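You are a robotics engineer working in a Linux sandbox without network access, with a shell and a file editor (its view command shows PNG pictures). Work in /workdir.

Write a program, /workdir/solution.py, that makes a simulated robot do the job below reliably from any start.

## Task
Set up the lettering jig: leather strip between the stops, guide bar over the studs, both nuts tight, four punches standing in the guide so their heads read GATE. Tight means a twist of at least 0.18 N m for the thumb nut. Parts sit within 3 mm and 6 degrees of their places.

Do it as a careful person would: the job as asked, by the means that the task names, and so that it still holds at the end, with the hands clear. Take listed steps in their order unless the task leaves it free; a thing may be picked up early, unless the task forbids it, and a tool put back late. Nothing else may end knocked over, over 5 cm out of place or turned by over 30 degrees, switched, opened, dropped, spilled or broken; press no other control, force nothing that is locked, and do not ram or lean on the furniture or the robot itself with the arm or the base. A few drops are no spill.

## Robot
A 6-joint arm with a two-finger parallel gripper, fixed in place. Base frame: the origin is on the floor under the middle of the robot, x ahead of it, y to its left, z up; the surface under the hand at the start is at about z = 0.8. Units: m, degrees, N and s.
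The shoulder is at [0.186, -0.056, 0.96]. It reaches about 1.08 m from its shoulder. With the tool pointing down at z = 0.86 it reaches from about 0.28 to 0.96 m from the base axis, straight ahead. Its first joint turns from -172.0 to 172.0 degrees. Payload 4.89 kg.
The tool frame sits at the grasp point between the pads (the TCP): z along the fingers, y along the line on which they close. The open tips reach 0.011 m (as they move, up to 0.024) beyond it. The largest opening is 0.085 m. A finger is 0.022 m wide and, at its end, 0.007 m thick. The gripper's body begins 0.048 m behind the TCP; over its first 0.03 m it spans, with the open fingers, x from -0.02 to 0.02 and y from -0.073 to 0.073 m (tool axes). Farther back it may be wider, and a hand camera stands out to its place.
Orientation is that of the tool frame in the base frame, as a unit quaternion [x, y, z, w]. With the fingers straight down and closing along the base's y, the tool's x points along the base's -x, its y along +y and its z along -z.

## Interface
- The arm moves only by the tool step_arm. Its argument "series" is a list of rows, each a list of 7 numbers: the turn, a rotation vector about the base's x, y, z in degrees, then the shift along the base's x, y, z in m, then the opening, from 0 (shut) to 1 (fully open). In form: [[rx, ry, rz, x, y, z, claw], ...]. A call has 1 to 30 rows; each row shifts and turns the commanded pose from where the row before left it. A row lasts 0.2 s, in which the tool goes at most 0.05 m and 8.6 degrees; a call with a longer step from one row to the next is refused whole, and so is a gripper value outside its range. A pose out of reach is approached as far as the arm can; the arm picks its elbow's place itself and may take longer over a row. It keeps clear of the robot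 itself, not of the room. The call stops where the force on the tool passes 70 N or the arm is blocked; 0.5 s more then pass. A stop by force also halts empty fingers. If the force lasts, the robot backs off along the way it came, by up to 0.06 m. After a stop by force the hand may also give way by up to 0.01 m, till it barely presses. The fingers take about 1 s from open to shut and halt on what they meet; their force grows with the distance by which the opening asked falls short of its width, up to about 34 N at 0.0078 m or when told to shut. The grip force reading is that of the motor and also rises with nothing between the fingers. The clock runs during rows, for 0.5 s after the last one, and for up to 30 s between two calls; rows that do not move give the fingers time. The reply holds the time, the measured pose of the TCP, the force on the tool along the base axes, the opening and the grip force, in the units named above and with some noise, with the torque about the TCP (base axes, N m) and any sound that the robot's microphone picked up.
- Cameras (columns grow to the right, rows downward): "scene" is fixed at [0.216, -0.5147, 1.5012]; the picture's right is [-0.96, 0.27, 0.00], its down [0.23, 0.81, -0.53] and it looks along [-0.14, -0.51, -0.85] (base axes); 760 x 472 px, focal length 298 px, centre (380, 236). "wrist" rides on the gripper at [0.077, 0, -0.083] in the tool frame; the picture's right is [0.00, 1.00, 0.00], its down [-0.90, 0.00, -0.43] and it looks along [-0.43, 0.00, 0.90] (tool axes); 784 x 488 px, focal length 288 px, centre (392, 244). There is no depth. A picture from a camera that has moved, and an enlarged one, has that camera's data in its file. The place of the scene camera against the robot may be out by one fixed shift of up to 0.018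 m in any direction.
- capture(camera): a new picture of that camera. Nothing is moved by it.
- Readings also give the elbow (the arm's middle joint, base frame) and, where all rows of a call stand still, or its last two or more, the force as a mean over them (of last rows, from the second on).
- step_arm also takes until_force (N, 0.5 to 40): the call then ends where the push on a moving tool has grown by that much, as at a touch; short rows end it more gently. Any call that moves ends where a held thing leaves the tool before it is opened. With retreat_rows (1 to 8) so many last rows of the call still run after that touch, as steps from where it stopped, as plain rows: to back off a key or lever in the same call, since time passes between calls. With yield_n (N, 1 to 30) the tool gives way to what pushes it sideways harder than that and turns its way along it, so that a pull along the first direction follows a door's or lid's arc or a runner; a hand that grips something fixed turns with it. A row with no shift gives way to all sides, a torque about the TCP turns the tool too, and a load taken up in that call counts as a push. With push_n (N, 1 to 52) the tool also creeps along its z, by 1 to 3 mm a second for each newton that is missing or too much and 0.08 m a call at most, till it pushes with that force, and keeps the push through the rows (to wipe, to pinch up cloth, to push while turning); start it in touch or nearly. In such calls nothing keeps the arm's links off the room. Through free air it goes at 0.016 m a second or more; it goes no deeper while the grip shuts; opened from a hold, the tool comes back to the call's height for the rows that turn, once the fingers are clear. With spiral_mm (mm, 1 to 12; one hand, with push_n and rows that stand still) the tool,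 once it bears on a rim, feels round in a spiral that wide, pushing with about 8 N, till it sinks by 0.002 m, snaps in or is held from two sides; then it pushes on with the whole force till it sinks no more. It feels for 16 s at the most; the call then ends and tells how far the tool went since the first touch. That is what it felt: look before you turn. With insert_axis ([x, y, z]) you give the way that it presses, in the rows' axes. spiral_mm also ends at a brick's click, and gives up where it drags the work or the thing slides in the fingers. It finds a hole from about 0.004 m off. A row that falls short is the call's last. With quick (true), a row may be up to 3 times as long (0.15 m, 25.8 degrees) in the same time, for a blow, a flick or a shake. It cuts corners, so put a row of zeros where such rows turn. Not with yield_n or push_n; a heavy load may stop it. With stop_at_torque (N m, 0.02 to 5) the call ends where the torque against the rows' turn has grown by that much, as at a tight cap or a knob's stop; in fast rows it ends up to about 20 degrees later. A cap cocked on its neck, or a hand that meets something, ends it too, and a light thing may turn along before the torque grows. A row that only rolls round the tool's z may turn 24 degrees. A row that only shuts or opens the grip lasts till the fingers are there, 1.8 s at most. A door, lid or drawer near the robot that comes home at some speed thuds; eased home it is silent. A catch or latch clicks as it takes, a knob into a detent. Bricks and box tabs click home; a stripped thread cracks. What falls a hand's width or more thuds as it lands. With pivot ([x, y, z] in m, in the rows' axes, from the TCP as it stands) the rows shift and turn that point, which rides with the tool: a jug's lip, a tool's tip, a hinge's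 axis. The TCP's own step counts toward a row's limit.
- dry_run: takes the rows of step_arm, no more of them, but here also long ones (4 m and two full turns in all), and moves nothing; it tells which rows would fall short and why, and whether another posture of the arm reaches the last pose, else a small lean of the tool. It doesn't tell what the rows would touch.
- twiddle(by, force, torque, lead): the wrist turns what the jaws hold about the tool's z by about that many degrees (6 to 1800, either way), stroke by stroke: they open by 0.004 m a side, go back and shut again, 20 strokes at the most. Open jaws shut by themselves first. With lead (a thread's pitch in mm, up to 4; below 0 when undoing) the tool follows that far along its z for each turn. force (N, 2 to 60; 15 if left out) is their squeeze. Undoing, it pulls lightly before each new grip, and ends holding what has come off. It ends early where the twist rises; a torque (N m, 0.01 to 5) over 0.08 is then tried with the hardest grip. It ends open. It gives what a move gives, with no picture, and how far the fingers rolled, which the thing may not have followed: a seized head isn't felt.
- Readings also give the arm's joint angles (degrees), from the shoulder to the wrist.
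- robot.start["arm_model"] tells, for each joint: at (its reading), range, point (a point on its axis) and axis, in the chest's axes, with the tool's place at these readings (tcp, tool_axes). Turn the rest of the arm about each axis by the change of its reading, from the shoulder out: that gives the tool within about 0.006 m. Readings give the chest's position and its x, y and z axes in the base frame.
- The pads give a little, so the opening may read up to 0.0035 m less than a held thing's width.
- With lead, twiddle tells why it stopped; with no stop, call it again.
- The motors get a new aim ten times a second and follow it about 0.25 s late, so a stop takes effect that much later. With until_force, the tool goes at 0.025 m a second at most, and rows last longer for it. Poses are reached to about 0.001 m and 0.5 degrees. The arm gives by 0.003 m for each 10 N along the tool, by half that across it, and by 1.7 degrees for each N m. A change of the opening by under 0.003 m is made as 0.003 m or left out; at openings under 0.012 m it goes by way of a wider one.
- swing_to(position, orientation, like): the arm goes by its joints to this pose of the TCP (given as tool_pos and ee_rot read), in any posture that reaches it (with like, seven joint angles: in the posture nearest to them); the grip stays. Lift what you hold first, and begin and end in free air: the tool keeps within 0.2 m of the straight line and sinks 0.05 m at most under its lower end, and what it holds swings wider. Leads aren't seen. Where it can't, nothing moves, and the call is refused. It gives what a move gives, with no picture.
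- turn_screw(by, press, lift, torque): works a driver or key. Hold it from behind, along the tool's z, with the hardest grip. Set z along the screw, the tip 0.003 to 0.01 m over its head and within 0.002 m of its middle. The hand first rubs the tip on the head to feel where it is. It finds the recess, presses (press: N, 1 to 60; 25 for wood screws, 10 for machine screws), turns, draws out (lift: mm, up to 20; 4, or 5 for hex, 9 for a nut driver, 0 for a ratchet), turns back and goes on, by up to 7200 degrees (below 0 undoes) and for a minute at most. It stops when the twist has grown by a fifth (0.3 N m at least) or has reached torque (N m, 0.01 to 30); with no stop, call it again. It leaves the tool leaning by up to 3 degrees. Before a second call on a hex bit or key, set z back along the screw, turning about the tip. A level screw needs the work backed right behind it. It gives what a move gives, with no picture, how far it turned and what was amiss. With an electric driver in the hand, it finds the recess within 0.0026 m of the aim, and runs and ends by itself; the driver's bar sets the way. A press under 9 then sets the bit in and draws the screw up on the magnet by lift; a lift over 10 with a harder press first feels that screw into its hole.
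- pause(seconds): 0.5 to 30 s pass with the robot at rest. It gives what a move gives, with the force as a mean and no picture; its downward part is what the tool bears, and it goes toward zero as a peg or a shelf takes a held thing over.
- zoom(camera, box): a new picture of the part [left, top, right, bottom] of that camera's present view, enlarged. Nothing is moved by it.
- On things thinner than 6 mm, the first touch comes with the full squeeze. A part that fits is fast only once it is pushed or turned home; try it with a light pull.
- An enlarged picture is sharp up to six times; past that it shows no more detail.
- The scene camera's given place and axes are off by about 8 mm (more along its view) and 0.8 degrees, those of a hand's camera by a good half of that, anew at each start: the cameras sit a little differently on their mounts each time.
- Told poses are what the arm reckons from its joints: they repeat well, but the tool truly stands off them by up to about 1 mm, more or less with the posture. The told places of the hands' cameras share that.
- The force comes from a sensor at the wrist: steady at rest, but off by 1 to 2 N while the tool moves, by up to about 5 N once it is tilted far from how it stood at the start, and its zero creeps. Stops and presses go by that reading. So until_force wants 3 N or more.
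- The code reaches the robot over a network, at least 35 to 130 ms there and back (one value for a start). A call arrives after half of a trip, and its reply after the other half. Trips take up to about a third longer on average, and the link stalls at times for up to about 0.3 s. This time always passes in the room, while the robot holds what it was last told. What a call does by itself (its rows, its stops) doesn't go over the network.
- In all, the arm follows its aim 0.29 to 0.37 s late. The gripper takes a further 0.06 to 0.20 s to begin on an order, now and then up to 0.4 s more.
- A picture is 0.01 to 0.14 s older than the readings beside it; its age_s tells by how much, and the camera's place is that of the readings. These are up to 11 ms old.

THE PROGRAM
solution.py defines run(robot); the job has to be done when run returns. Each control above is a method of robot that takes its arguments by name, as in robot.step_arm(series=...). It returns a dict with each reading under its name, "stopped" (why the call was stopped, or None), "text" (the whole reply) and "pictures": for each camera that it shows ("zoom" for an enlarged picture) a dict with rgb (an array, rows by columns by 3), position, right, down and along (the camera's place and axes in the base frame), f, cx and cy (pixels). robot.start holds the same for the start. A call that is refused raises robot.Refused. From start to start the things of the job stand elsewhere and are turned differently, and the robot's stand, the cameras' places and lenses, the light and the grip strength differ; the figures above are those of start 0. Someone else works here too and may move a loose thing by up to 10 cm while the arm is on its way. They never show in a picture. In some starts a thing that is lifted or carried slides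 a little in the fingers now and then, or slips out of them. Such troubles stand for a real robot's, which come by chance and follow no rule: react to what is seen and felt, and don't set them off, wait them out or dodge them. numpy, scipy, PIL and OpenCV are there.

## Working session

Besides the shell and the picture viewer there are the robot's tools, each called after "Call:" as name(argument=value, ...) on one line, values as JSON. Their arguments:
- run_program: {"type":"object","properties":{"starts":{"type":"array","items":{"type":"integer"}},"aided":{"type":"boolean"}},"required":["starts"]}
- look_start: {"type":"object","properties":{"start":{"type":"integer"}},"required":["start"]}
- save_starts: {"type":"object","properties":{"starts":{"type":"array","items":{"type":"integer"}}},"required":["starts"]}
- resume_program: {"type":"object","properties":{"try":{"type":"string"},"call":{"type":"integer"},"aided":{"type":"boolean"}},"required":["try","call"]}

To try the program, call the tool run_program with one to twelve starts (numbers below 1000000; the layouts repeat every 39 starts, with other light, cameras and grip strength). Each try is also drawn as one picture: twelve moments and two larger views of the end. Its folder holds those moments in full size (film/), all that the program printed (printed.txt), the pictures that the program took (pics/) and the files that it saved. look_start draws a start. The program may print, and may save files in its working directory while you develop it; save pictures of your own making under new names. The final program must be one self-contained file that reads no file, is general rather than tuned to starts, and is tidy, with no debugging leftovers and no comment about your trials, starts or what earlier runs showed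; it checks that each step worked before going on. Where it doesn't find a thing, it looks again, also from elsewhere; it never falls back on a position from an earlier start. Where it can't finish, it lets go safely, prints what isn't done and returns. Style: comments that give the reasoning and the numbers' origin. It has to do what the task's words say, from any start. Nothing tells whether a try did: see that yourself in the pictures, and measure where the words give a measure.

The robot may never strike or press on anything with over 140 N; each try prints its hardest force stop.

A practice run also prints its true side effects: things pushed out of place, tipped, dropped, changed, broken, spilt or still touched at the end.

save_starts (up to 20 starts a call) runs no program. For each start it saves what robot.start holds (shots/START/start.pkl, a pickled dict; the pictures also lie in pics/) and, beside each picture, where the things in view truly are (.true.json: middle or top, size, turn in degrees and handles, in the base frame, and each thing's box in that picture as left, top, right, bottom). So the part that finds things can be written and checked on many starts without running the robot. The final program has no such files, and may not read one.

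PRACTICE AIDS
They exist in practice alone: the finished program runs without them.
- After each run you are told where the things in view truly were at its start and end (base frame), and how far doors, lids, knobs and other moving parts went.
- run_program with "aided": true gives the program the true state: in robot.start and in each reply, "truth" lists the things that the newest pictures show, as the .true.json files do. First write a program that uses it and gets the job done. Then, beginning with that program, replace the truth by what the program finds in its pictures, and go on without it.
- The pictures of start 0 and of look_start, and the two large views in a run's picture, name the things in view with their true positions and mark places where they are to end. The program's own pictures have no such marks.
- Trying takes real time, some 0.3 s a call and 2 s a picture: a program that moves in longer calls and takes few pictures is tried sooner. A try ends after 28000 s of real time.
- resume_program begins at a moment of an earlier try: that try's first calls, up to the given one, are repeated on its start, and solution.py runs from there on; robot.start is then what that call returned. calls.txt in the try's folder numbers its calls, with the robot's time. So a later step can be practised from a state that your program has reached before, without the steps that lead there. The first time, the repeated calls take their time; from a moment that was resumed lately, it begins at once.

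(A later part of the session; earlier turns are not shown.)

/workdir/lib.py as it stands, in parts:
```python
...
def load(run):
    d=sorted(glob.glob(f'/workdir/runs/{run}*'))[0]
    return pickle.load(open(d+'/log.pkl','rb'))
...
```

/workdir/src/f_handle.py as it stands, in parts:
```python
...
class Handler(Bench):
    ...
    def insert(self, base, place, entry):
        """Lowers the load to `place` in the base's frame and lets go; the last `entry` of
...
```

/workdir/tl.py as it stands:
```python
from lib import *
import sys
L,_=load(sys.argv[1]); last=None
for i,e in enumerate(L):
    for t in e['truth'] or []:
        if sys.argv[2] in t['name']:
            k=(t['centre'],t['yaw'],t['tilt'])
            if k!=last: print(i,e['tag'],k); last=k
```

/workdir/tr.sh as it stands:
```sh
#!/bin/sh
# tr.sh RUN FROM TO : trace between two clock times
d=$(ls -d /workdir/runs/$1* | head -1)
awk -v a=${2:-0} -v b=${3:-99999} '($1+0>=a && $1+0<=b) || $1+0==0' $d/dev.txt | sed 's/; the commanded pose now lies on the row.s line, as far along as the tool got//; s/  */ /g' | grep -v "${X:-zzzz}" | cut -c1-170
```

```bash
cd /workdir && cat src/g_job.py src/z_dev.py; cat tq.sh; ./tq.sh 035_start10 90 106
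```

```text
# ---------------------------------------------------------------- the job

NUT_SEAT = BAR_SEAT + BAR[2]    # mm over the desk; the thread takes some 6.5 mm above that
THREAD_START = NUT_SEAT + 6.5
PITCH = 1.1                     # mm, as the nuts sink
SNUG = 0.08                     # N m; a free nut runs at 0.03
TIGHT = 0.30                    # N m, well over the 0.18 asked, as the reading wavers by 0.05
STUDS = dict(zip(NUTS, (-STUD_X, STUD_X)))

STAGES = ("leather strip between the stops", "guide bar over the studs", "both nuts tight",
          "punches in the guide, reading GATE")

Offset = namedtuple("Offset", "aside up turned tilted")


def offset(T, place, period):
    """How far pose T is from its place: mm sideways, mm up, degrees turned and tilted."""
    off = inv(place) @ T
    return Offset(np.hypot(*off[:2, 3]) / MM, off[2, 3] / MM,
                  abs(wrap(yaw_of(off), period)) if period else 0.0, tilt_of(off))


class Job(Handler):

    def __init__(self, robot):
        super().__init__(robot)
        self.reading = None     # the way in which the word runs, as a yaw
        self.order = WORD       # in which the punches go in
        self.started = set()    # nuts that have been turned on their studs
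        self.tight = False
        self.stage = 0          # how many of the STAGES have been seen to be done
        # The last two come of a picture that leaves a fit without data.
        self.mishaps = (Trouble, robot.Refused, ValueError, cv2.error)

    def search(self, name):
        """Under the nuts the bar can only be on the jig. Punches mirror its blue and hide it."""
        if name == "bar" and self.started and "jig" in self.where:
            self.remember("bar", Seen(A_BAR, self.locate("jig").pose @ shift(z=BAR_SEAT * MM)))
        else:
            super().search(name)

    # -- what is done

    def by_the_jig(self, name):
        """Whether a part lies on or against the jig; only then is it measured anew."""
        for look in (self.where.get, self.locate):
            if clearance(filled(bulk(look(name))), bulk(self.locate("jig"))[:1]).min() > 0.03:
                return False
        return True

    def off_seat(self, name, x, z):
        """The offset of a part from the place (mm) in the jig's frame."""
        seen, jig = self.locate(name), self.locate("jig").pose
        jig = flat((*jig[:2, 3], DESK), yaw_of(jig))
        return offset(seen.pose, jig @ shift(x * MM, 0, z * MM), seen.shape.period)

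    def strip_is_laid(self):
        if not self.by_the_jig("strip") or self.off_seat("strip", 0, PLATE[2]).aside > 10:
            return False
        # The pocket leaves it 1.5 mm all round; beyond that it rides on a stop, with an edge
        # 3 mm too high and rolled by up to 6 degrees. That shows only from its long sides.
        strip, views = self.where["strip"], []
        top = top_of(strip)
        along = wrap(yaw_of(strip.pose) - yaw_for(top), 180)
        for yaw in yaw_for(top) + np.clip([along - 75, along + 75], -160, 160):
            self.face(top + 0.05 * heading(yaw), yaw, 0.18)
            views.append(self.look(corners(bulk(strip), 0.018), "strip", "jig"))
        fit = best_fit(views, strip_top_edges, [strip.pose @ turn(rx=a) for a in (0, -6, 6)])
        if fit.support < 0.72:
            raise Trouble("the strip is no longer where it was")
        self.where["strip"] = Seen(A_STRIP, fit.pose)
        off = self.off_seat("strip", 0, PLATE[2])
        return (off.aside < 2.8 and off.turned < 3
                and highest(bulk(self.where["strip"])) < DESK + (BAR_SEAT + 1.7) * MM)

    def bar_is_laid(self):
        if not self.by_the_jig("bar"):
            return False
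        # Over a strip that rides on a stop it lies 1.5 mm higher and tilts by 4 degrees.
        off = self.off_seat("bar", 0, BAR_SEAT)
        level = self.stage >= 2 or (off.up < 1.2 and off.tilted < 2)
        return level and off.aside < 2.5 and off.turned < 2

    def nut_height(self, name):
        """Mm between a nut and its seat on the bar; None if it is not on its stud."""
        if self.by_the_jig(name):
            off = self.off_seat(name, STUDS[name], NUT_SEAT)
            if off.aside < 3 and off.tilted < 10 and off.up < THREAD_START - NUT_SEAT + 2.5:
                return off.up
        return None

    def socket(self, letter):
        """A punch's place in the frame of the bar."""
        bar = self.where["bar"].pose
        return inv(bar) @ aligned(bar, self.reading, 180) @ shift(SOCKETS[WORD.index(letter)] * MM)

    def plan_word(self):
        """The jig has no front: the word is to run as the rack's letters do. It is begun at
        the end away from the camera, so that no standing punch hides the next one's foot."""
        bar = aligned(self.locate("bar").pose, yaw_of(self.locate(WORD[0]).pose), 180)
        grasp = self.choose_grasp(WORD[0], bar)
        self.reading = yaw_of(bar)
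        self.order = WORD if grasp.tool[:3, 0] @ grasp.part[:3, 0] > 0 else WORD[::-1]

    def punch_stands(self, letter):
        if not self.by_the_jig(letter):
            return False
        off = offset(self.locate(letter).pose, self.locate("bar").pose @ self.socket(letter), 360)
        # A label's height is seen to 2 mm only; but so deep in a socket, only the strip holds it.
        return off.aside < 2.5 and off.up < 4 and off.turned < 6 and off.tilted < 6

    def next_step(self):
        """The first step that the things, as they are seen now, still need."""
        for name in SHAPES:
            if name not in self.where:
                self.locate(name)
        if not self.started and not self.bar_is_laid():
            if self.by_the_jig("bar") and self.where["bar"].pose[2, 3] > DESK + 0.003:
                return self.set_aside, "bar"
            self.stage = int(self.strip_is_laid())
            return (self.lay_bar, "bar") if self.stage else (self.lay_strip, "strip")
        self.stage = 3 if self.tight else 2
        if not self.tight:
            for name in NUTS:
                height = self.nut_height(name)
                if height is None:
                    return self.start_nut, name
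                if height > 2.8:
                    return self.run_down, name
            return self.tighten, "nuts"
        if self.reading is None:
            self.plan_word()
        # A punch that has strayed onto the jig goes first: it may be in another's way.
        for letter in sorted(self.order, key=self.by_the_jig, reverse=True):
            if not self.punch_stands(letter):
                return self.stand_punch, letter
        self.stage = len(STAGES)
        return None

    # -- the steps

    def lay_strip(self, name):
        self.locate("jig")
        self.fetch(name)
        self.insert("jig", shift(z=PLATE[2] * MM), (STOP_TOP - PLATE[2]) * MM)

    def lay_bar(self, name):
        self.locate("jig")
        self.fetch(name)
        self.insert("jig", shift(z=BAR_SEAT * MM), (STUD_TOP - BAR_SEAT) * MM)

    def set_aside(self, name):
        self.take(name, self.choose_grasp(name))
        self.park()

    def start_nut(self, name):
        self.locate("jig")
        self.fetch(name)
        self.insert("jig", shift(STUDS[name] * MM, 0, THREAD_START * MM),
                    (STUD_TOP - THREAD_START) * MM)

    def turn_nut(self, name, degrees, torque):
        """Turns a nut on its stud; gives the twist that stopped it and the degrees rolled."""
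        hand, grip = self.hand, GRIPS[A_NUT]
        middle = self.where[name].pose[:3, 3]
        self.started.add(name)
        self.fresh -= {name, "jig", "bar"}
        # Strokes of 150 degrees from here keep the camera on the robot's side.
        tool = tool_on(flat(middle, yaw_for(middle, -75 * np.sign(degrees))), grip)
        if apart(hand.pose, tool) > 0.003 or hand.pose[2, 3] > tool[2, 3] + 0.005:
            self.reach_down(name, tool, (grip.width + 12) * MM)
        hand.move(tool)
        hand.settle(tool)
        twist, rolled = hand.twiddle(degrees, torque, PITCH * np.sign(degrees))
        if twist <= SNUG:       # on a tight nut the pads slip round
            sunk = np.sign(degrees) * rolled / 360 * PITCH * MM
            self.where[name] = Seen(A_NUT, shift(z=-sunk) @ self.where[name].pose)
        return twist, rolled

    def run_down(self, name):
        """Brings a nut to about a millimetre over the bar. The studs stand beyond the strip's
        ends, so one nut screwed home alone would rock the bar up at the other end."""
        left = (self.nut_height(name) - 1.3) / PITCH * 360
        while left > 30:
            twist, rolled = self.turn_nut(name, min(left, 900), TIGHT)
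            if twist:
                raise Trouble(f"the {name} sticks on its way down")
            left -= max(rolled, 60)

    def screw_to(self, name, torque):
        for _ in range(4):
            twist, _ = self.turn_nut(name, 720, torque)
            if twist >= min(torque, 0.23):
                return
        raise Trouble(f"the {name} does not come tight")

    def tighten(self, _):
        """The first nut to bear rocks the bar until the other stops it, and so ends too low
        by a sixth of that one's gap (their levers are 21 and 127 mm). Eased off by that
        much, it lets the other come down on a level bar; then both clamp alike."""
        first, second = NUTS
        self.screw_to(second, SNUG)
        self.turn_nut(second, -150, TIGHT)
        self.screw_to(first, SNUG)
        for name in (second, first) * 2:
            self.screw_to(name, TIGHT)
        self.tight = True

    def stand_punch(self, letter):
        bar = self.locate("bar").pose
        place = self.socket(letter)
        self.fetch(letter, bar @ place)
        self.insert("bar", place, BAR[2] * MM)
        self.fresh.discard("bar")

    # -- the whole

    def note_trouble(self, trouble):
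        """Whatever went wrong may have moved anything."""
        self.fresh.clear()
        if isinstance(trouble, Slip):
            if self.load:       # it fell somewhere under the hand
                self.lost[self.load] = middle_of(self.carried(self.hand.pose))
                del self.where[self.load]
                self.load = None
                self.hand.set_opening(self.width + 0.009)
        else:                   # nothing is set down on this spot again
            self.shunned += placed(pose((*self.hand.pose[:2, 3], DESK)), [block(10, 10, 1)])

    def advance(self):
        """Does the next thing that is needed; gives whether there was any."""
        if self.desk is None:
            self.find_bar()
            self.calibrate()
            self.survey()
        if self.load:
            self.park()
        step = self.next_step()
        if step:
            action, name = step
            action(name)
        return step is not None

    def do(self):
        """Works until the job is seen to be done, or the same trouble keeps coming back."""
        troubles = Counter()
        for _ in range(50):     # a smooth job takes 11 steps
            try:
                if not self.advance():
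                    return
            except self.mishaps as trouble:
                print(f"trouble: {trouble}")
                self.note_trouble(trouble)
                troubles[self.stage, str(trouble)] += 1
                if troubles[self.stage, str(trouble)] > (12 if isinstance(trouble, Slip) else 5):
                    return

    def withdraw(self):
        """Leaves the hand empty and clear. A load that finds no open place is let down
        where it is."""
        for release in (self.park, self.let_down):
            with suppress(*self.mishaps):
                if self.load:
                    release()
        with suppress(*self.mishaps):
            self.rise()


def run(robot):
    job = Job(robot)
    try:
        job.do()
    finally:
        job.withdraw()
        if job.stage < len(STAGES):
            print("not done: " + "; ".join(STAGES[job.stage:]))

# ================= DEV =================
import pickle as _pk, traceback as _tb, functools as _ft
np.set_printoptions(suppress=True, linewidth=220, precision=2)
_LOG=[]; _F=open('dev.txt','w'); _H=[None]
def _d(*a): print(('%6.1f'%_H[0].reply['clock']) if _H[0] else '',*a,file=_F,flush=True)
def ps(T): return f"[{T[0,3]*1e3:.1f} {T[1,3]*1e3:.1f} {T[2,3]*1e3:.1f} y{yaw_of(T):.1f} t{tilt_of(T):.1f}]"
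def pv(T): return str(np.r_[Rotation.from_matrix(T[:3,:3]).as_rotvec(degrees=True),T[:3,3]*1e3].round(1))
def _wrap(owner,name,after=None,before=None):
    f=owner[name] if isinstance(owner,dict) else getattr(owner,name)
    @_ft.wraps(f)
    def g(*a,**k):
        if before: before(*a,**k)
        r=f(*a,**k)
        if after: after(r,*a,**k)
        return r
    if isinstance(owner,dict): owner[name]=g
    else: setattr(owner,name,g)
def _sn(s): return [k for k,v in globals().items() if v is s][0]
def _looked(v,self,*a,**k):
    pic=dict(position=v.told[:3,3],right=v.told[:3,0],down=v.told[:3,1],along=v.told[:3,2],f=v.f,cx=v.centre[0]+.5,cy=v.centre[1]+.5,rgb=cv2.imencode('.jpg',v.rgb.astype(np.uint8),[cv2.IMWRITE_JPEG_QUALITY,97,cv2.IMWRITE_JPEG_SAMPLING_FACTOR,cv2.IMWRITE_JPEG_SAMPLING_FACTOR_444])[1])
    _LOG.append(dict(tag=_tb.extract_stack()[-4].name,pic=pic,pose=self.pose,opening=self.opening,mount=self.mount,blockers=[tuple(b) for b in v.blockers],fits=[],truth=getattr(self,'truth',None)))
    v.idx=len(_LOG)-1
_wrap(Hand,'look',_looked)
def _noted(_,self,r):
    self.reply=r; _H[0]=self
    if 'out of reach' in r['text']: _d('   SHORT',r['text'].split('out of reach')[1].split('\n')[0][34:],ps(self.pose),r['joint angles'])
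    if 'truth' in r: self.truth=r['truth']
    if self.stopped: _d('   stop:',self.stopped.replace('stopped in row ','r').replace('the force on the tool changed by as much as was asked','touch').split('; the commanded')[0][:110],ps(self.pose),r['force'],'w%.1f'%(self.opening*1e3))
_wrap(Hand,'note',_noted)
_last=[None]
def _refined(f,views,model,guess,*a,**k):
    if _last[0] is None or f.support>_last[0].support: _last[0]=f
    for v in views:
        if hasattr(v,'idx'): _LOG[v.idx]['fits'].append((model.__name__,guess,f.pose,f.support,[tuple(b) for b in v.blockers]))
    if _tb.extract_stack()[-3].name in('insert','sight'): _d('  refit',[v.idx for v in views],model.__name__,pv(inv(guess)@f.pose),'s%.2f'%f.support,f.seen)
_wrap(globals(),'refine',_refined)
def _m0(*a,**k): _last[0]=None
def _measured(r,views,near,*a,**k):
    f=_last[0]; _d('  meas',[v.idx for v in views],_sn(near.shape),'OK' if r else 'NO',*(() if f is None else (ps(f.pose),'s%.2f'%f.support,f.seen,'d%.1f'%(apart(f.pose,near.pose)*1e3))))
_wrap(globals(),'measure',_measured,_m0)
_wrap(globals(),'fit_mount',lambda r,*a:_d('mount',pv(r[0]),'%.3f'%r[2]))
_wrap(globals(),'read_letter',lambda r,*a:_d('   letter',r[0],'%.0f'%yaw_of(r[1])))
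_wrap(globals(),'offset',lambda r,*a:_d('  offset',np.array(r)))
_wrap(Handler,'check_load',lambda v,s:_d('  held',v.idx,pv(turn(rx=180)@s.held),[round(f[3],2) for f in _LOG[v.idx]['fits']][:1],max([round(f[3],2) for f in _LOG[v.idx]['fits']],default=0)))
_wrap(Handler,'take',lambda r,s,n,g:_d('  took',n,pv(turn(rx=180)@s.held),'w%.1f'%(s.hand.opening*1e3),np.array(posture(g.tool)[:3])*[1,1,1e3],'%.0f+%.0f l%.0f T%.0f'%(g.width*1e3,g.slack*1e3,180-tilt_of(g.tool),tilt_of(g.part)),'' if g.working else 'AUX'))
_wrap(globals(),'measure_fallen',lambda r,v,s,T:(r or _tb.extract_stack()[-3].name=='inspect') and _d('  fallen',[x.idx for x in v],_sn(s),'OK' if r else 'NO',ps(_last[0].pose),'s%.2f'%_last[0].support,_last[0].seen),_m0)
for _n in ('park','find_head','set_down','let_go'): _wrap(Handler,_n,None,lambda s,*a,_n=_n:_d(' >',_n,*[ps(x) if isinstance(x,np.ndarray) else x for x in a],ps(s.carried(s.hand.pose).pose) if s.load else ''))
_wrap(Handler,'lower',lambda r,s,g,seat,e:_d('  lowered',r,'gap %.1f'%(s.gap(seat)*1e3),pv(inv(g)@s.hand.pose)),lambda s,g,seat,e:_d('  hover',pv(inv(g)@s.hand.pose)))
_wrap(Hand,'twiddle',lambda r,s,*a:_d('  twiddle',np.array(a),r,s.reply['strokes'],ps(s.pose),s.reply['joint angles'][-1]))
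def _stepped(r,s,rows,**o):
    if 'push_n' in o: _d('   push:',s.reply['text'].replace('\n',' ')[-260:])
_wrap(Hand,'step',_stepped)
_wrap(Job,'next_step',lambda r,s:_d('==',*((r[0].__name__,r[1]) if r else ('DONE',))))
_wrap(Job,'note_trouble',None,lambda s,t:_d('!!',t,[f.name for f in _tb.extract_tb(t.__traceback__) if f.name!='g'][2:],ps(s.hand.pose)))
_wrap(Bench,'sightings',None,lambda s,n:_d(' search',n))
_wrap(Bench,'rummage',None,lambda s,n,p:_d(' rummage',n,p))
def _loosetest(_,self,*a):
    h=self.hand
    for name in NUTS:
        mid=self.locate(name).pose[:3,3]; tool=tool_on(flat(mid,yaw_for(mid)),GRIPS[A_NUT])
        self.travel(tool); h.set_opening(.04); h.feel(tool); h.settle(tool); h.set_opening(0); out=[]
        for k in range(12):
            h.step([[0,0,4,0,0,0],[0]*6]); out.append('%.2f/%.0f'%(-h.reply['moment'][2],h.opening*1e4-260))
            if h.reply['moment'][2]<-0.25: break
        _d('  LOOSEN',name,'%.2f'%((mid[2]-0.837)*1e3),' '.join(out)); h.aim=h.pose; h.set_opening(.04)
        self.screw_to(name,TIGHT)
LOOSETEST=0
if LOOSETEST: _wrap(Job,'tighten',_loosetest)
_run=run
def run(robot):
    try: _run(robot)
    except Exception: _d(_tb.format_exc()); print("CRASH")
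    finally: _pk.dump((_LOG,robot.start.get('truth')),open('log.pkl','wb'))
_wrap(Job,'strip_is_laid',lambda r,s:_d('  laid',r,'hi %.1f'%(highest(bulk(s.where['strip']))*1e3-819),[t['tilt'] for t in getattr(s.hand,'truth',None) or [] if t['name']=='leather strip']))
_wrap(Handler,'push_out',lambda r,s,n,g:r and _d('  push: out',ps(s.where[n].pose)))
#!/bin/sh
# terse trace
X="${X:-refit\|letter\|offset\|set_down\|rummage\|search\|hover}" /workdir/tr.sh "$@" | grep "^ *[0-9]" | awk '!(/fallen/ && p~/fallen/ && $3==q) && !(/stop:/ && p~/stop:/ && /touch/) {print} {p=$0;q=$3}' | sed 's/push: .*/push/; s/A_//; s/\[.[a-z_]*., .*.\] \[/[/' | cut -c1-135
 96.3 held 24 [ 0.5 0. -179.9 26.1 0.3 -23.5] [0.97] 0.97
 99.5 stop: r4: the force on the tool passed its limit at 84 N (the readings are from after the stop) [487.5 512.5 842.9 y-95.5 t179.7]
 101.0 lowered False gap 4.4 [-0.2 0.1 -0.1 0.5 0.2 -4.4]
 103.9 !! a part slipped out of the fingers [488.4 512.8 846.4 y-95.5 t179.7]
```

```bash
cd /workdir && awk '$1>70 && $1<112' runs/035_start10/dev.txt | cut -c1-220; sed -n '/ 9[5-9]\./p;/ 10[0-4]\./p' runs/035_start10/calls.txt | cut -c1-250 | head -20; python3 tl.py 035_start10 strip | head; python3 tl.py 035_start10 jig | head
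```

```text
  70.4   push: out [424.0 364.1 800.0 y-20.3 t0.0]
  77.7   meas [21, 22] A_STRIP OK [416.8 361.7 800.2 y-11.7 t1.1] s0.88 300 d7.6
  89.2   held 23 [  -1.2    0.  -179.9   26.     0.2  -24. ] [0.88] 0.88
  89.2   took strip [  -1.2    0.  -179.9   26.     0.2  -24. ] w30.9 [ 28.21  39.96 398.91] 31+12 l0 T0 
  96.3   held 24 [   0.5    0.  -179.9   26.1    0.3  -23.5] [0.97] 0.97
  96.3   refit [24] jig_edges [ 0.   0.  -0.   0.1 -0.3  0. ] s0.94 225
  98.3   hover [-0.1  0.1 -0.2  0.2 -0.4 -6.1]
  99.5    stop: r4: the force on the tool passed its limit at 84 N (the readings are from after the stop) [487.5 512.5 842.9 y-95.5 t179.7] [0.6, 0.1, 0.9] w0.0
 101.0    stop: r4: touch [487.5 512.5 842.9 y-95.5 t179.7] [0.3, 0.3, 1.1] w0.0
 101.0   lowered False gap 4.4 [-0.2  0.1 -0.1  0.5  0.2 -4.4]
 103.9 !! a part slipped out of the fingers ['lay_strip', '_insert', 'insert', 'check_load'] [488.4 512.8 846.4 y-95.5 t179.7]
 105.4  search strip
 105.4  rummage strip [0.49 0.49 0.82]
55 96.3 s step_arm
56 96.3 s zoom
57 97.2 s step_arm
58 98.3 s step_arm
59 99.5 s step_arm
60 101.0 s step_arm
61 102.6 s step_arm
62 103.9 s step_arm
0 find_bar ([0.367, 0.358, 0.81], 170.0, 25)
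21 look_round ([0.416, 0.363, 0.802], 168.0, 0)
23 g ([0.416, 0.362, 0.834], 168.0, 0)
24 g ([0.486, 0.488, 0.825], -96.0, 1)
25 look_round ([0.486, 0.488, 0.817], -96.0, 0)
77 look_round ([0.486, 0.487, 0.817], -96.0, 0)
124 look_round ([0.486, 0.488, 0.817], -96.0, 0)
132 look_round ([0.487, 0.488, 0.817], -96.0, 0)
0 find_bar ([0.485, 0.488, 0.826], -96.0, 0)
25 look_round ([0.486, 0.488, 0.826], -96.0, 0)
```

```bash
cd /workdir && ./tq.sh 035_start64 260 348; python3 tl.py 035_start77 rack; ./tq.sh 035_start77 770 840
```

```text
 265.7 held 54 [ -0.1 -0.2 -90. -3.3 0.6 -29.3] [0.93] 0.93
 270.7 stop: r15: touch [248.6 -629.6 830.0 y90.3 t179.7] [-0.7, 0.4, 0.4] w26.0
 271.9 > let_go [247.8 -632.8 800.7 y0.3 t0.2]
 281.1 meas [55, 56] NUT OK [248.1 -632.8 801.0 y0.8 t0.2] s0.90 212 d0.3
 293.1 held 57 [ -0.1 -0.1 -0. 0. 0.4 -28.5] [0.93] 0.93
 293.1 took first nut [ -0.1 -0.1 -0. 0. 0.4 -28.5] w26.0 [-85.16 4.07 259.27] 27+12 l0 T0 
 301.2 SHORT : row 2 (row 2: joint 3 at its end (1 is at the shoulder); short by 0.004 m and 8.0 degrees) [583.6 -773.8 889.6 y105.8 t1
 301.2 !! the arm cannot get there [583.6 -773.8 889.6 y105.8 t170.0]
 301.2 > park [581.4 -778.5 861.6 y105.8 t9.9]
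 305.2 held 58 [ -0.2 -0.1 -0. -0.2 0.9 -28.4] [0.84] 0.84
 310.3 stop: r16: touch [584.8 -646.4 829.4 y119.9 t179.6] [-0.3, 0.4, 0.7] w26.0
 311.6 > let_go [584.1 -647.2 801.0 y119.9 t0.2]
 320.5 meas [59, 60] JIG OK [496.6 -719.3 799.5 y-12.0 t0.0] s0.92 425 d0.0
 324.8 meas [61, 62] BAR OK [495.7 -719.5 819.4 y-11.8 t0.2] s0.97 691 d0.3
 324.8 == start_nut first nut
 329.8 meas [63, 64] NUT OK [584.7 -647.4 800.7 y121.4 t0.7] s0.89 212 d0.7
 343.1 held 65 [ -0.1 -0.9 -0. -0.5 0.4 -28.3] [0.85] 0.85
 343.1 took first nut [ -0.1 -0.9 -0. -0.5 0.4 -28.3] w26.0 [-60.23 -1.62 85.93] 27+12 l0 T0 
 345.8 stop: r10: the held thing left the tool [487.7 -680.5 886.5 y112.8 t179.2] [-0.3, 1.5, 0.0] w0.0
 345.8 !! a part slipped out of the fingers [487.7 -680.5 886.5 y112.8 t179.2]
0 find_bar ([0.643, -0.408, 0.81], 145.0, 0)
161 g ([0.544, -0.388, 0.834], 173.0, 39)
162 look_round ([0.568, -0.39, 0.81], 173.0, 0)
 771.8 stop: r5: it sank and bears again, or is held from two sides [540.3 -521.8 873.3 y121.9 t179.7] [-0.1, 0.4, 0.4] w27.6
 771.8 push
 771.8 lowered True gap 0.6 [-0.3 0.4 -0.2 0.2 -0.3 -0.6]
 771.8 > let_go [540.2 -521.9 843.8 y121.9 t0.5]
 780.0 meas [154, 155] JIG OK [467.1 -512.9 799.6 y-7.5 t0.0] s0.88 362 d0.2
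 785.3 meas [156, 157] NUT OK [540.6 -522.4 842.9 y122.9 t0.2] s0.93 212 d0.6
 785.3 == _tight nuts
 789.8 meas [158, 159] PUNCH OK [609.6 -414.6 805.2 y145.3 t0.0] s0.99 96 d1.1
 789.8 == stand_punch G
 800.9 held 160 [ -0. -50.8 -0.1 24.1 -0.3 -43. ] [0.44] 0.8
 800.9 took G [ -0. -50.8 -0.1 24.1 -0.3 -43. ] w14.0 [-48.25 -13.57 224.43] 14+12 l0 T0 
 800.9 !! the G has turned in the fingers [609.4 -414.4 895.7 y145.3 t179.8]
 800.9 > park [589.9 -400.6 852.7 y145.2 t50.6]
 809.1 held 161 [ -0. -50.8 -0.1 24.1 -0.3 -43. ] [0.0] 0.59
 815.1 stop: r3: touch [489.1 -409.7 865.9 y-179.2 t141.2] [2.5, -0.1, 2.0] w14.4
 816.2 > let_go [443.0 -408.4 847.9 y-96.6 t89.9]
 825.1 meas [162, 163] JIG OK [467.2 -512.8 799.9 y-7.5 t0.0] s0.89 363 d0.1
 825.1 == stand_punch G
 829.2 meas [164, 165] BAR OK [467.8 -513.4 818.7 y-7.6 t0.2] s0.95 575 d0.3
 838.1 fallen [166, 167, 168] PUNCH NO [443.9 -408.6 847.2 y-1.8 t92.6] s0.04 630
```

```bash
cd /workdir && cat sh.py | head -30; python3 sh.py 035_start77 158 159 160 161; awk '$1>785 && $1<842' runs/035_start77/dev.txt | cut -c1-200; cat runs/035_start77/printed.txt | tail -30; ls runs/035_start77
```

```text
from lib import *
import sys
L,_=load(sys.argv[1]); ims=[]
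for i in map(int,sys.argv[2:]):
    e=L[i]; v=mk(e); f=max(e['fits'],key=lambda f:f[3],default=None)
    if f: v.blockers=[Box(*b) for b in f[4]]
    ims.append(draw(v,[(globals()[f[0]],f[2])] if f and f[0] in globals() else [],1,str(i)+(' %.2f'%f[3] if f else '')))
sheet(ims,3 if len(ims)>4 else 2,s=0.7 if len(ims)>2 else 0.8)
 785.3   meas [156, 157] A_NUT OK [540.6 -522.4 842.9 y122.9 t0.2] s0.93 212 d0.6
 785.3   offset [0.18 5.94 0.   0.22]
 785.3 == _tight nuts
 789.8   meas [158, 159] A_PUNCH OK [609.6 -414.6 805.2 y145.3 t0.0] s0.99 96 d1.1
 789.8    letter G 145
 789.8 == stand_punch G
 800.9   held 160 [ -0.  -50.8  -0.1  24.1  -0.3 -43. ] [0.44] 0.8
 800.9   took G [ -0.  -50.8  -0.1  24.1  -0.3 -43. ] w14.0 [-48.25 -13.57 224.43] 14+12 l0 T0 
 800.9 !! the G has turned in the fingers ['stand_punch', '_insert', 'insert', 'tool_for'] [609.4 -414.4 895.7 y145.3 t179.8]
 800.9  > park [589.9 -400.6 852.7 y145.2 t50.6]
 800.9  > set_down [442.0 -408.0 809.3 y-117.8 t90.0] [589.9 -400.6 852.7 y145.2 t50.6]
 809.1   held 161 [ -0.  -50.8  -0.1  24.1  -0.3 -43. ] [0.0] 0.59
 815.1    stop: r3: touch [489.1 -409.7 865.9 y-179.2 t141.2] [2.5, -0.1, 2.0] w14.4
 816.2    stop: r3: touch [488.8 -409.2 866.0 y-179.7 t140.8] [3.0, 0.7, 1.5] w14.4
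 816.2  > let_go [443.0 -408.4 847.9 y-96.6 t89.9]
 825.1   meas [162, 163] A_JIG OK [467.2 -512.8 799.9 y-7.5 t0.0] s0.89 363 d0.1
 825.1 == stand_punch G
 829.2   meas [164, 165] A_BAR OK [467.8 -513.4 818.7 y-7.6 t0.2] s0.95 575 d0.3
 838.1   fallen [166, 167, 168] A_PUNCH NO [443.9 -408.6 847.2 y-1.8 t92.6] s0.04 630
 838.1  search G
 838.1  rummage G [ 0.47 -0.41  0.85]
trouble: a part slipped out of the fingers
trouble: drop
trouble: the fingers met something on the way down
trouble: drop
trouble: the G has turned in the fingers
trouble: drop
trouble: a part slipped out of the fingers
calls.txt
dev.txt
film
film.png
log.pkl
pics
printed.txt
solution.py
```

View /workdir/v/a.png

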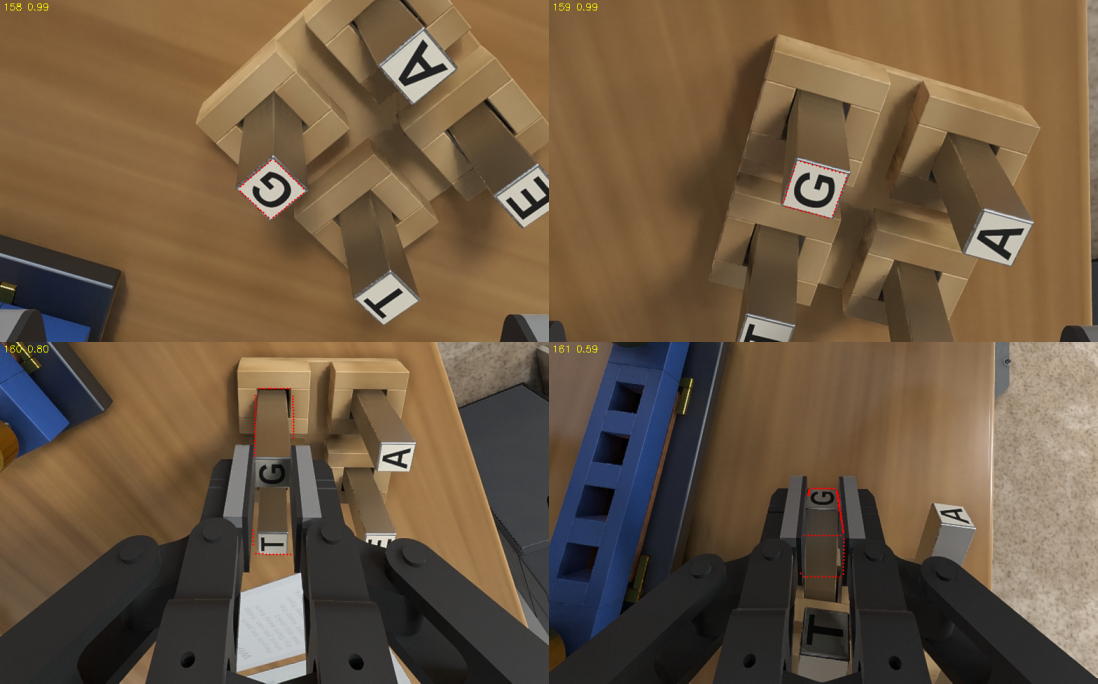

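```bash
cd /workdir && cat tl.py; cat > /tmp/q.py <<'E'
import sys; sys.path.insert(0,'/workdir')
from lib import *
L,_=load('035_start77')
for i in (159,160,161,162,166):
    print(i, L[i]['pose'][:3,3].round(4), L[i]['opening'])
    for t in L[i]['truth']:
        if 'rack' in t['name'] or 'punch' in t['name']: print('   ',t['name'],{k:v for k,v in t.items() if k in('middle','top','turn','tilt')})
E
python3 /tmp/q.py; grep -n " 79[0-9]\.\| 80[0-9]\." runs/035_start77/calls.txt
```

```text
from lib import *
import sys
L,_=load(sys.argv[1]); last=None
for i,e in enumerate(L):
    for t in e['truth'] or []:
        if sys.argv[2] in t['name']:
            k=(t['centre'],t['yaw'],t['tilt'])
            if k!=last: print(i,e['tag'],k); last=k
159 [ 0.62 -0.42  0.93] 0.0852
    letter punch {'tilt': 0}
    letter punch {'tilt': 0}
    letter punch {'tilt': 0}
    letter punch {'tilt': 0}
    punch rack {'tilt': 0}
160 [ 0.61 -0.41  0.9 ] 0.014
    letter punch {'tilt': 0}
    letter punch {'tilt': 0}
    letter punch {'tilt': 0}
    letter punch {'tilt': 0}
    punch rack {'tilt': 0}
161 [ 0.49 -0.41  0.87] 0.0144
    letter punch {'tilt': 54}
    letter punch {'tilt': 54}
    letter punch {'tilt': 54}
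    letter punch {'tilt': 54}
    punch rack {'tilt': 39}
162 [ 0.45 -0.52  0.93] 0.0852
    letter punch {'tilt': 15}
    letter punch {'tilt': 15}
    letter punch {'tilt': 15}
    letter punch {'tilt': 15}
    punch rack {'tilt': 0}
166 [ 0.42 -0.45  1.06] 0.0852
    letter punch {'tilt': 15}
    letter punch {'tilt': 15}
    letter punch {'tilt': 15}
    letter punch {'tilt': 15}
    punch rack {'tilt': 0}
503:503 791.4 s step_arm
504:504 793.1 s step_arm
505:505 794.9 s step_arm
506:506 796.0 s step_arm
507:507 797.5 s step_arm
508:508 799.0 s step_arm
509:509 800.9 s step_arm
510:510 801.0 s zoom
511:511 809.1 s step_arm
512:512 809.1 s zoom
```

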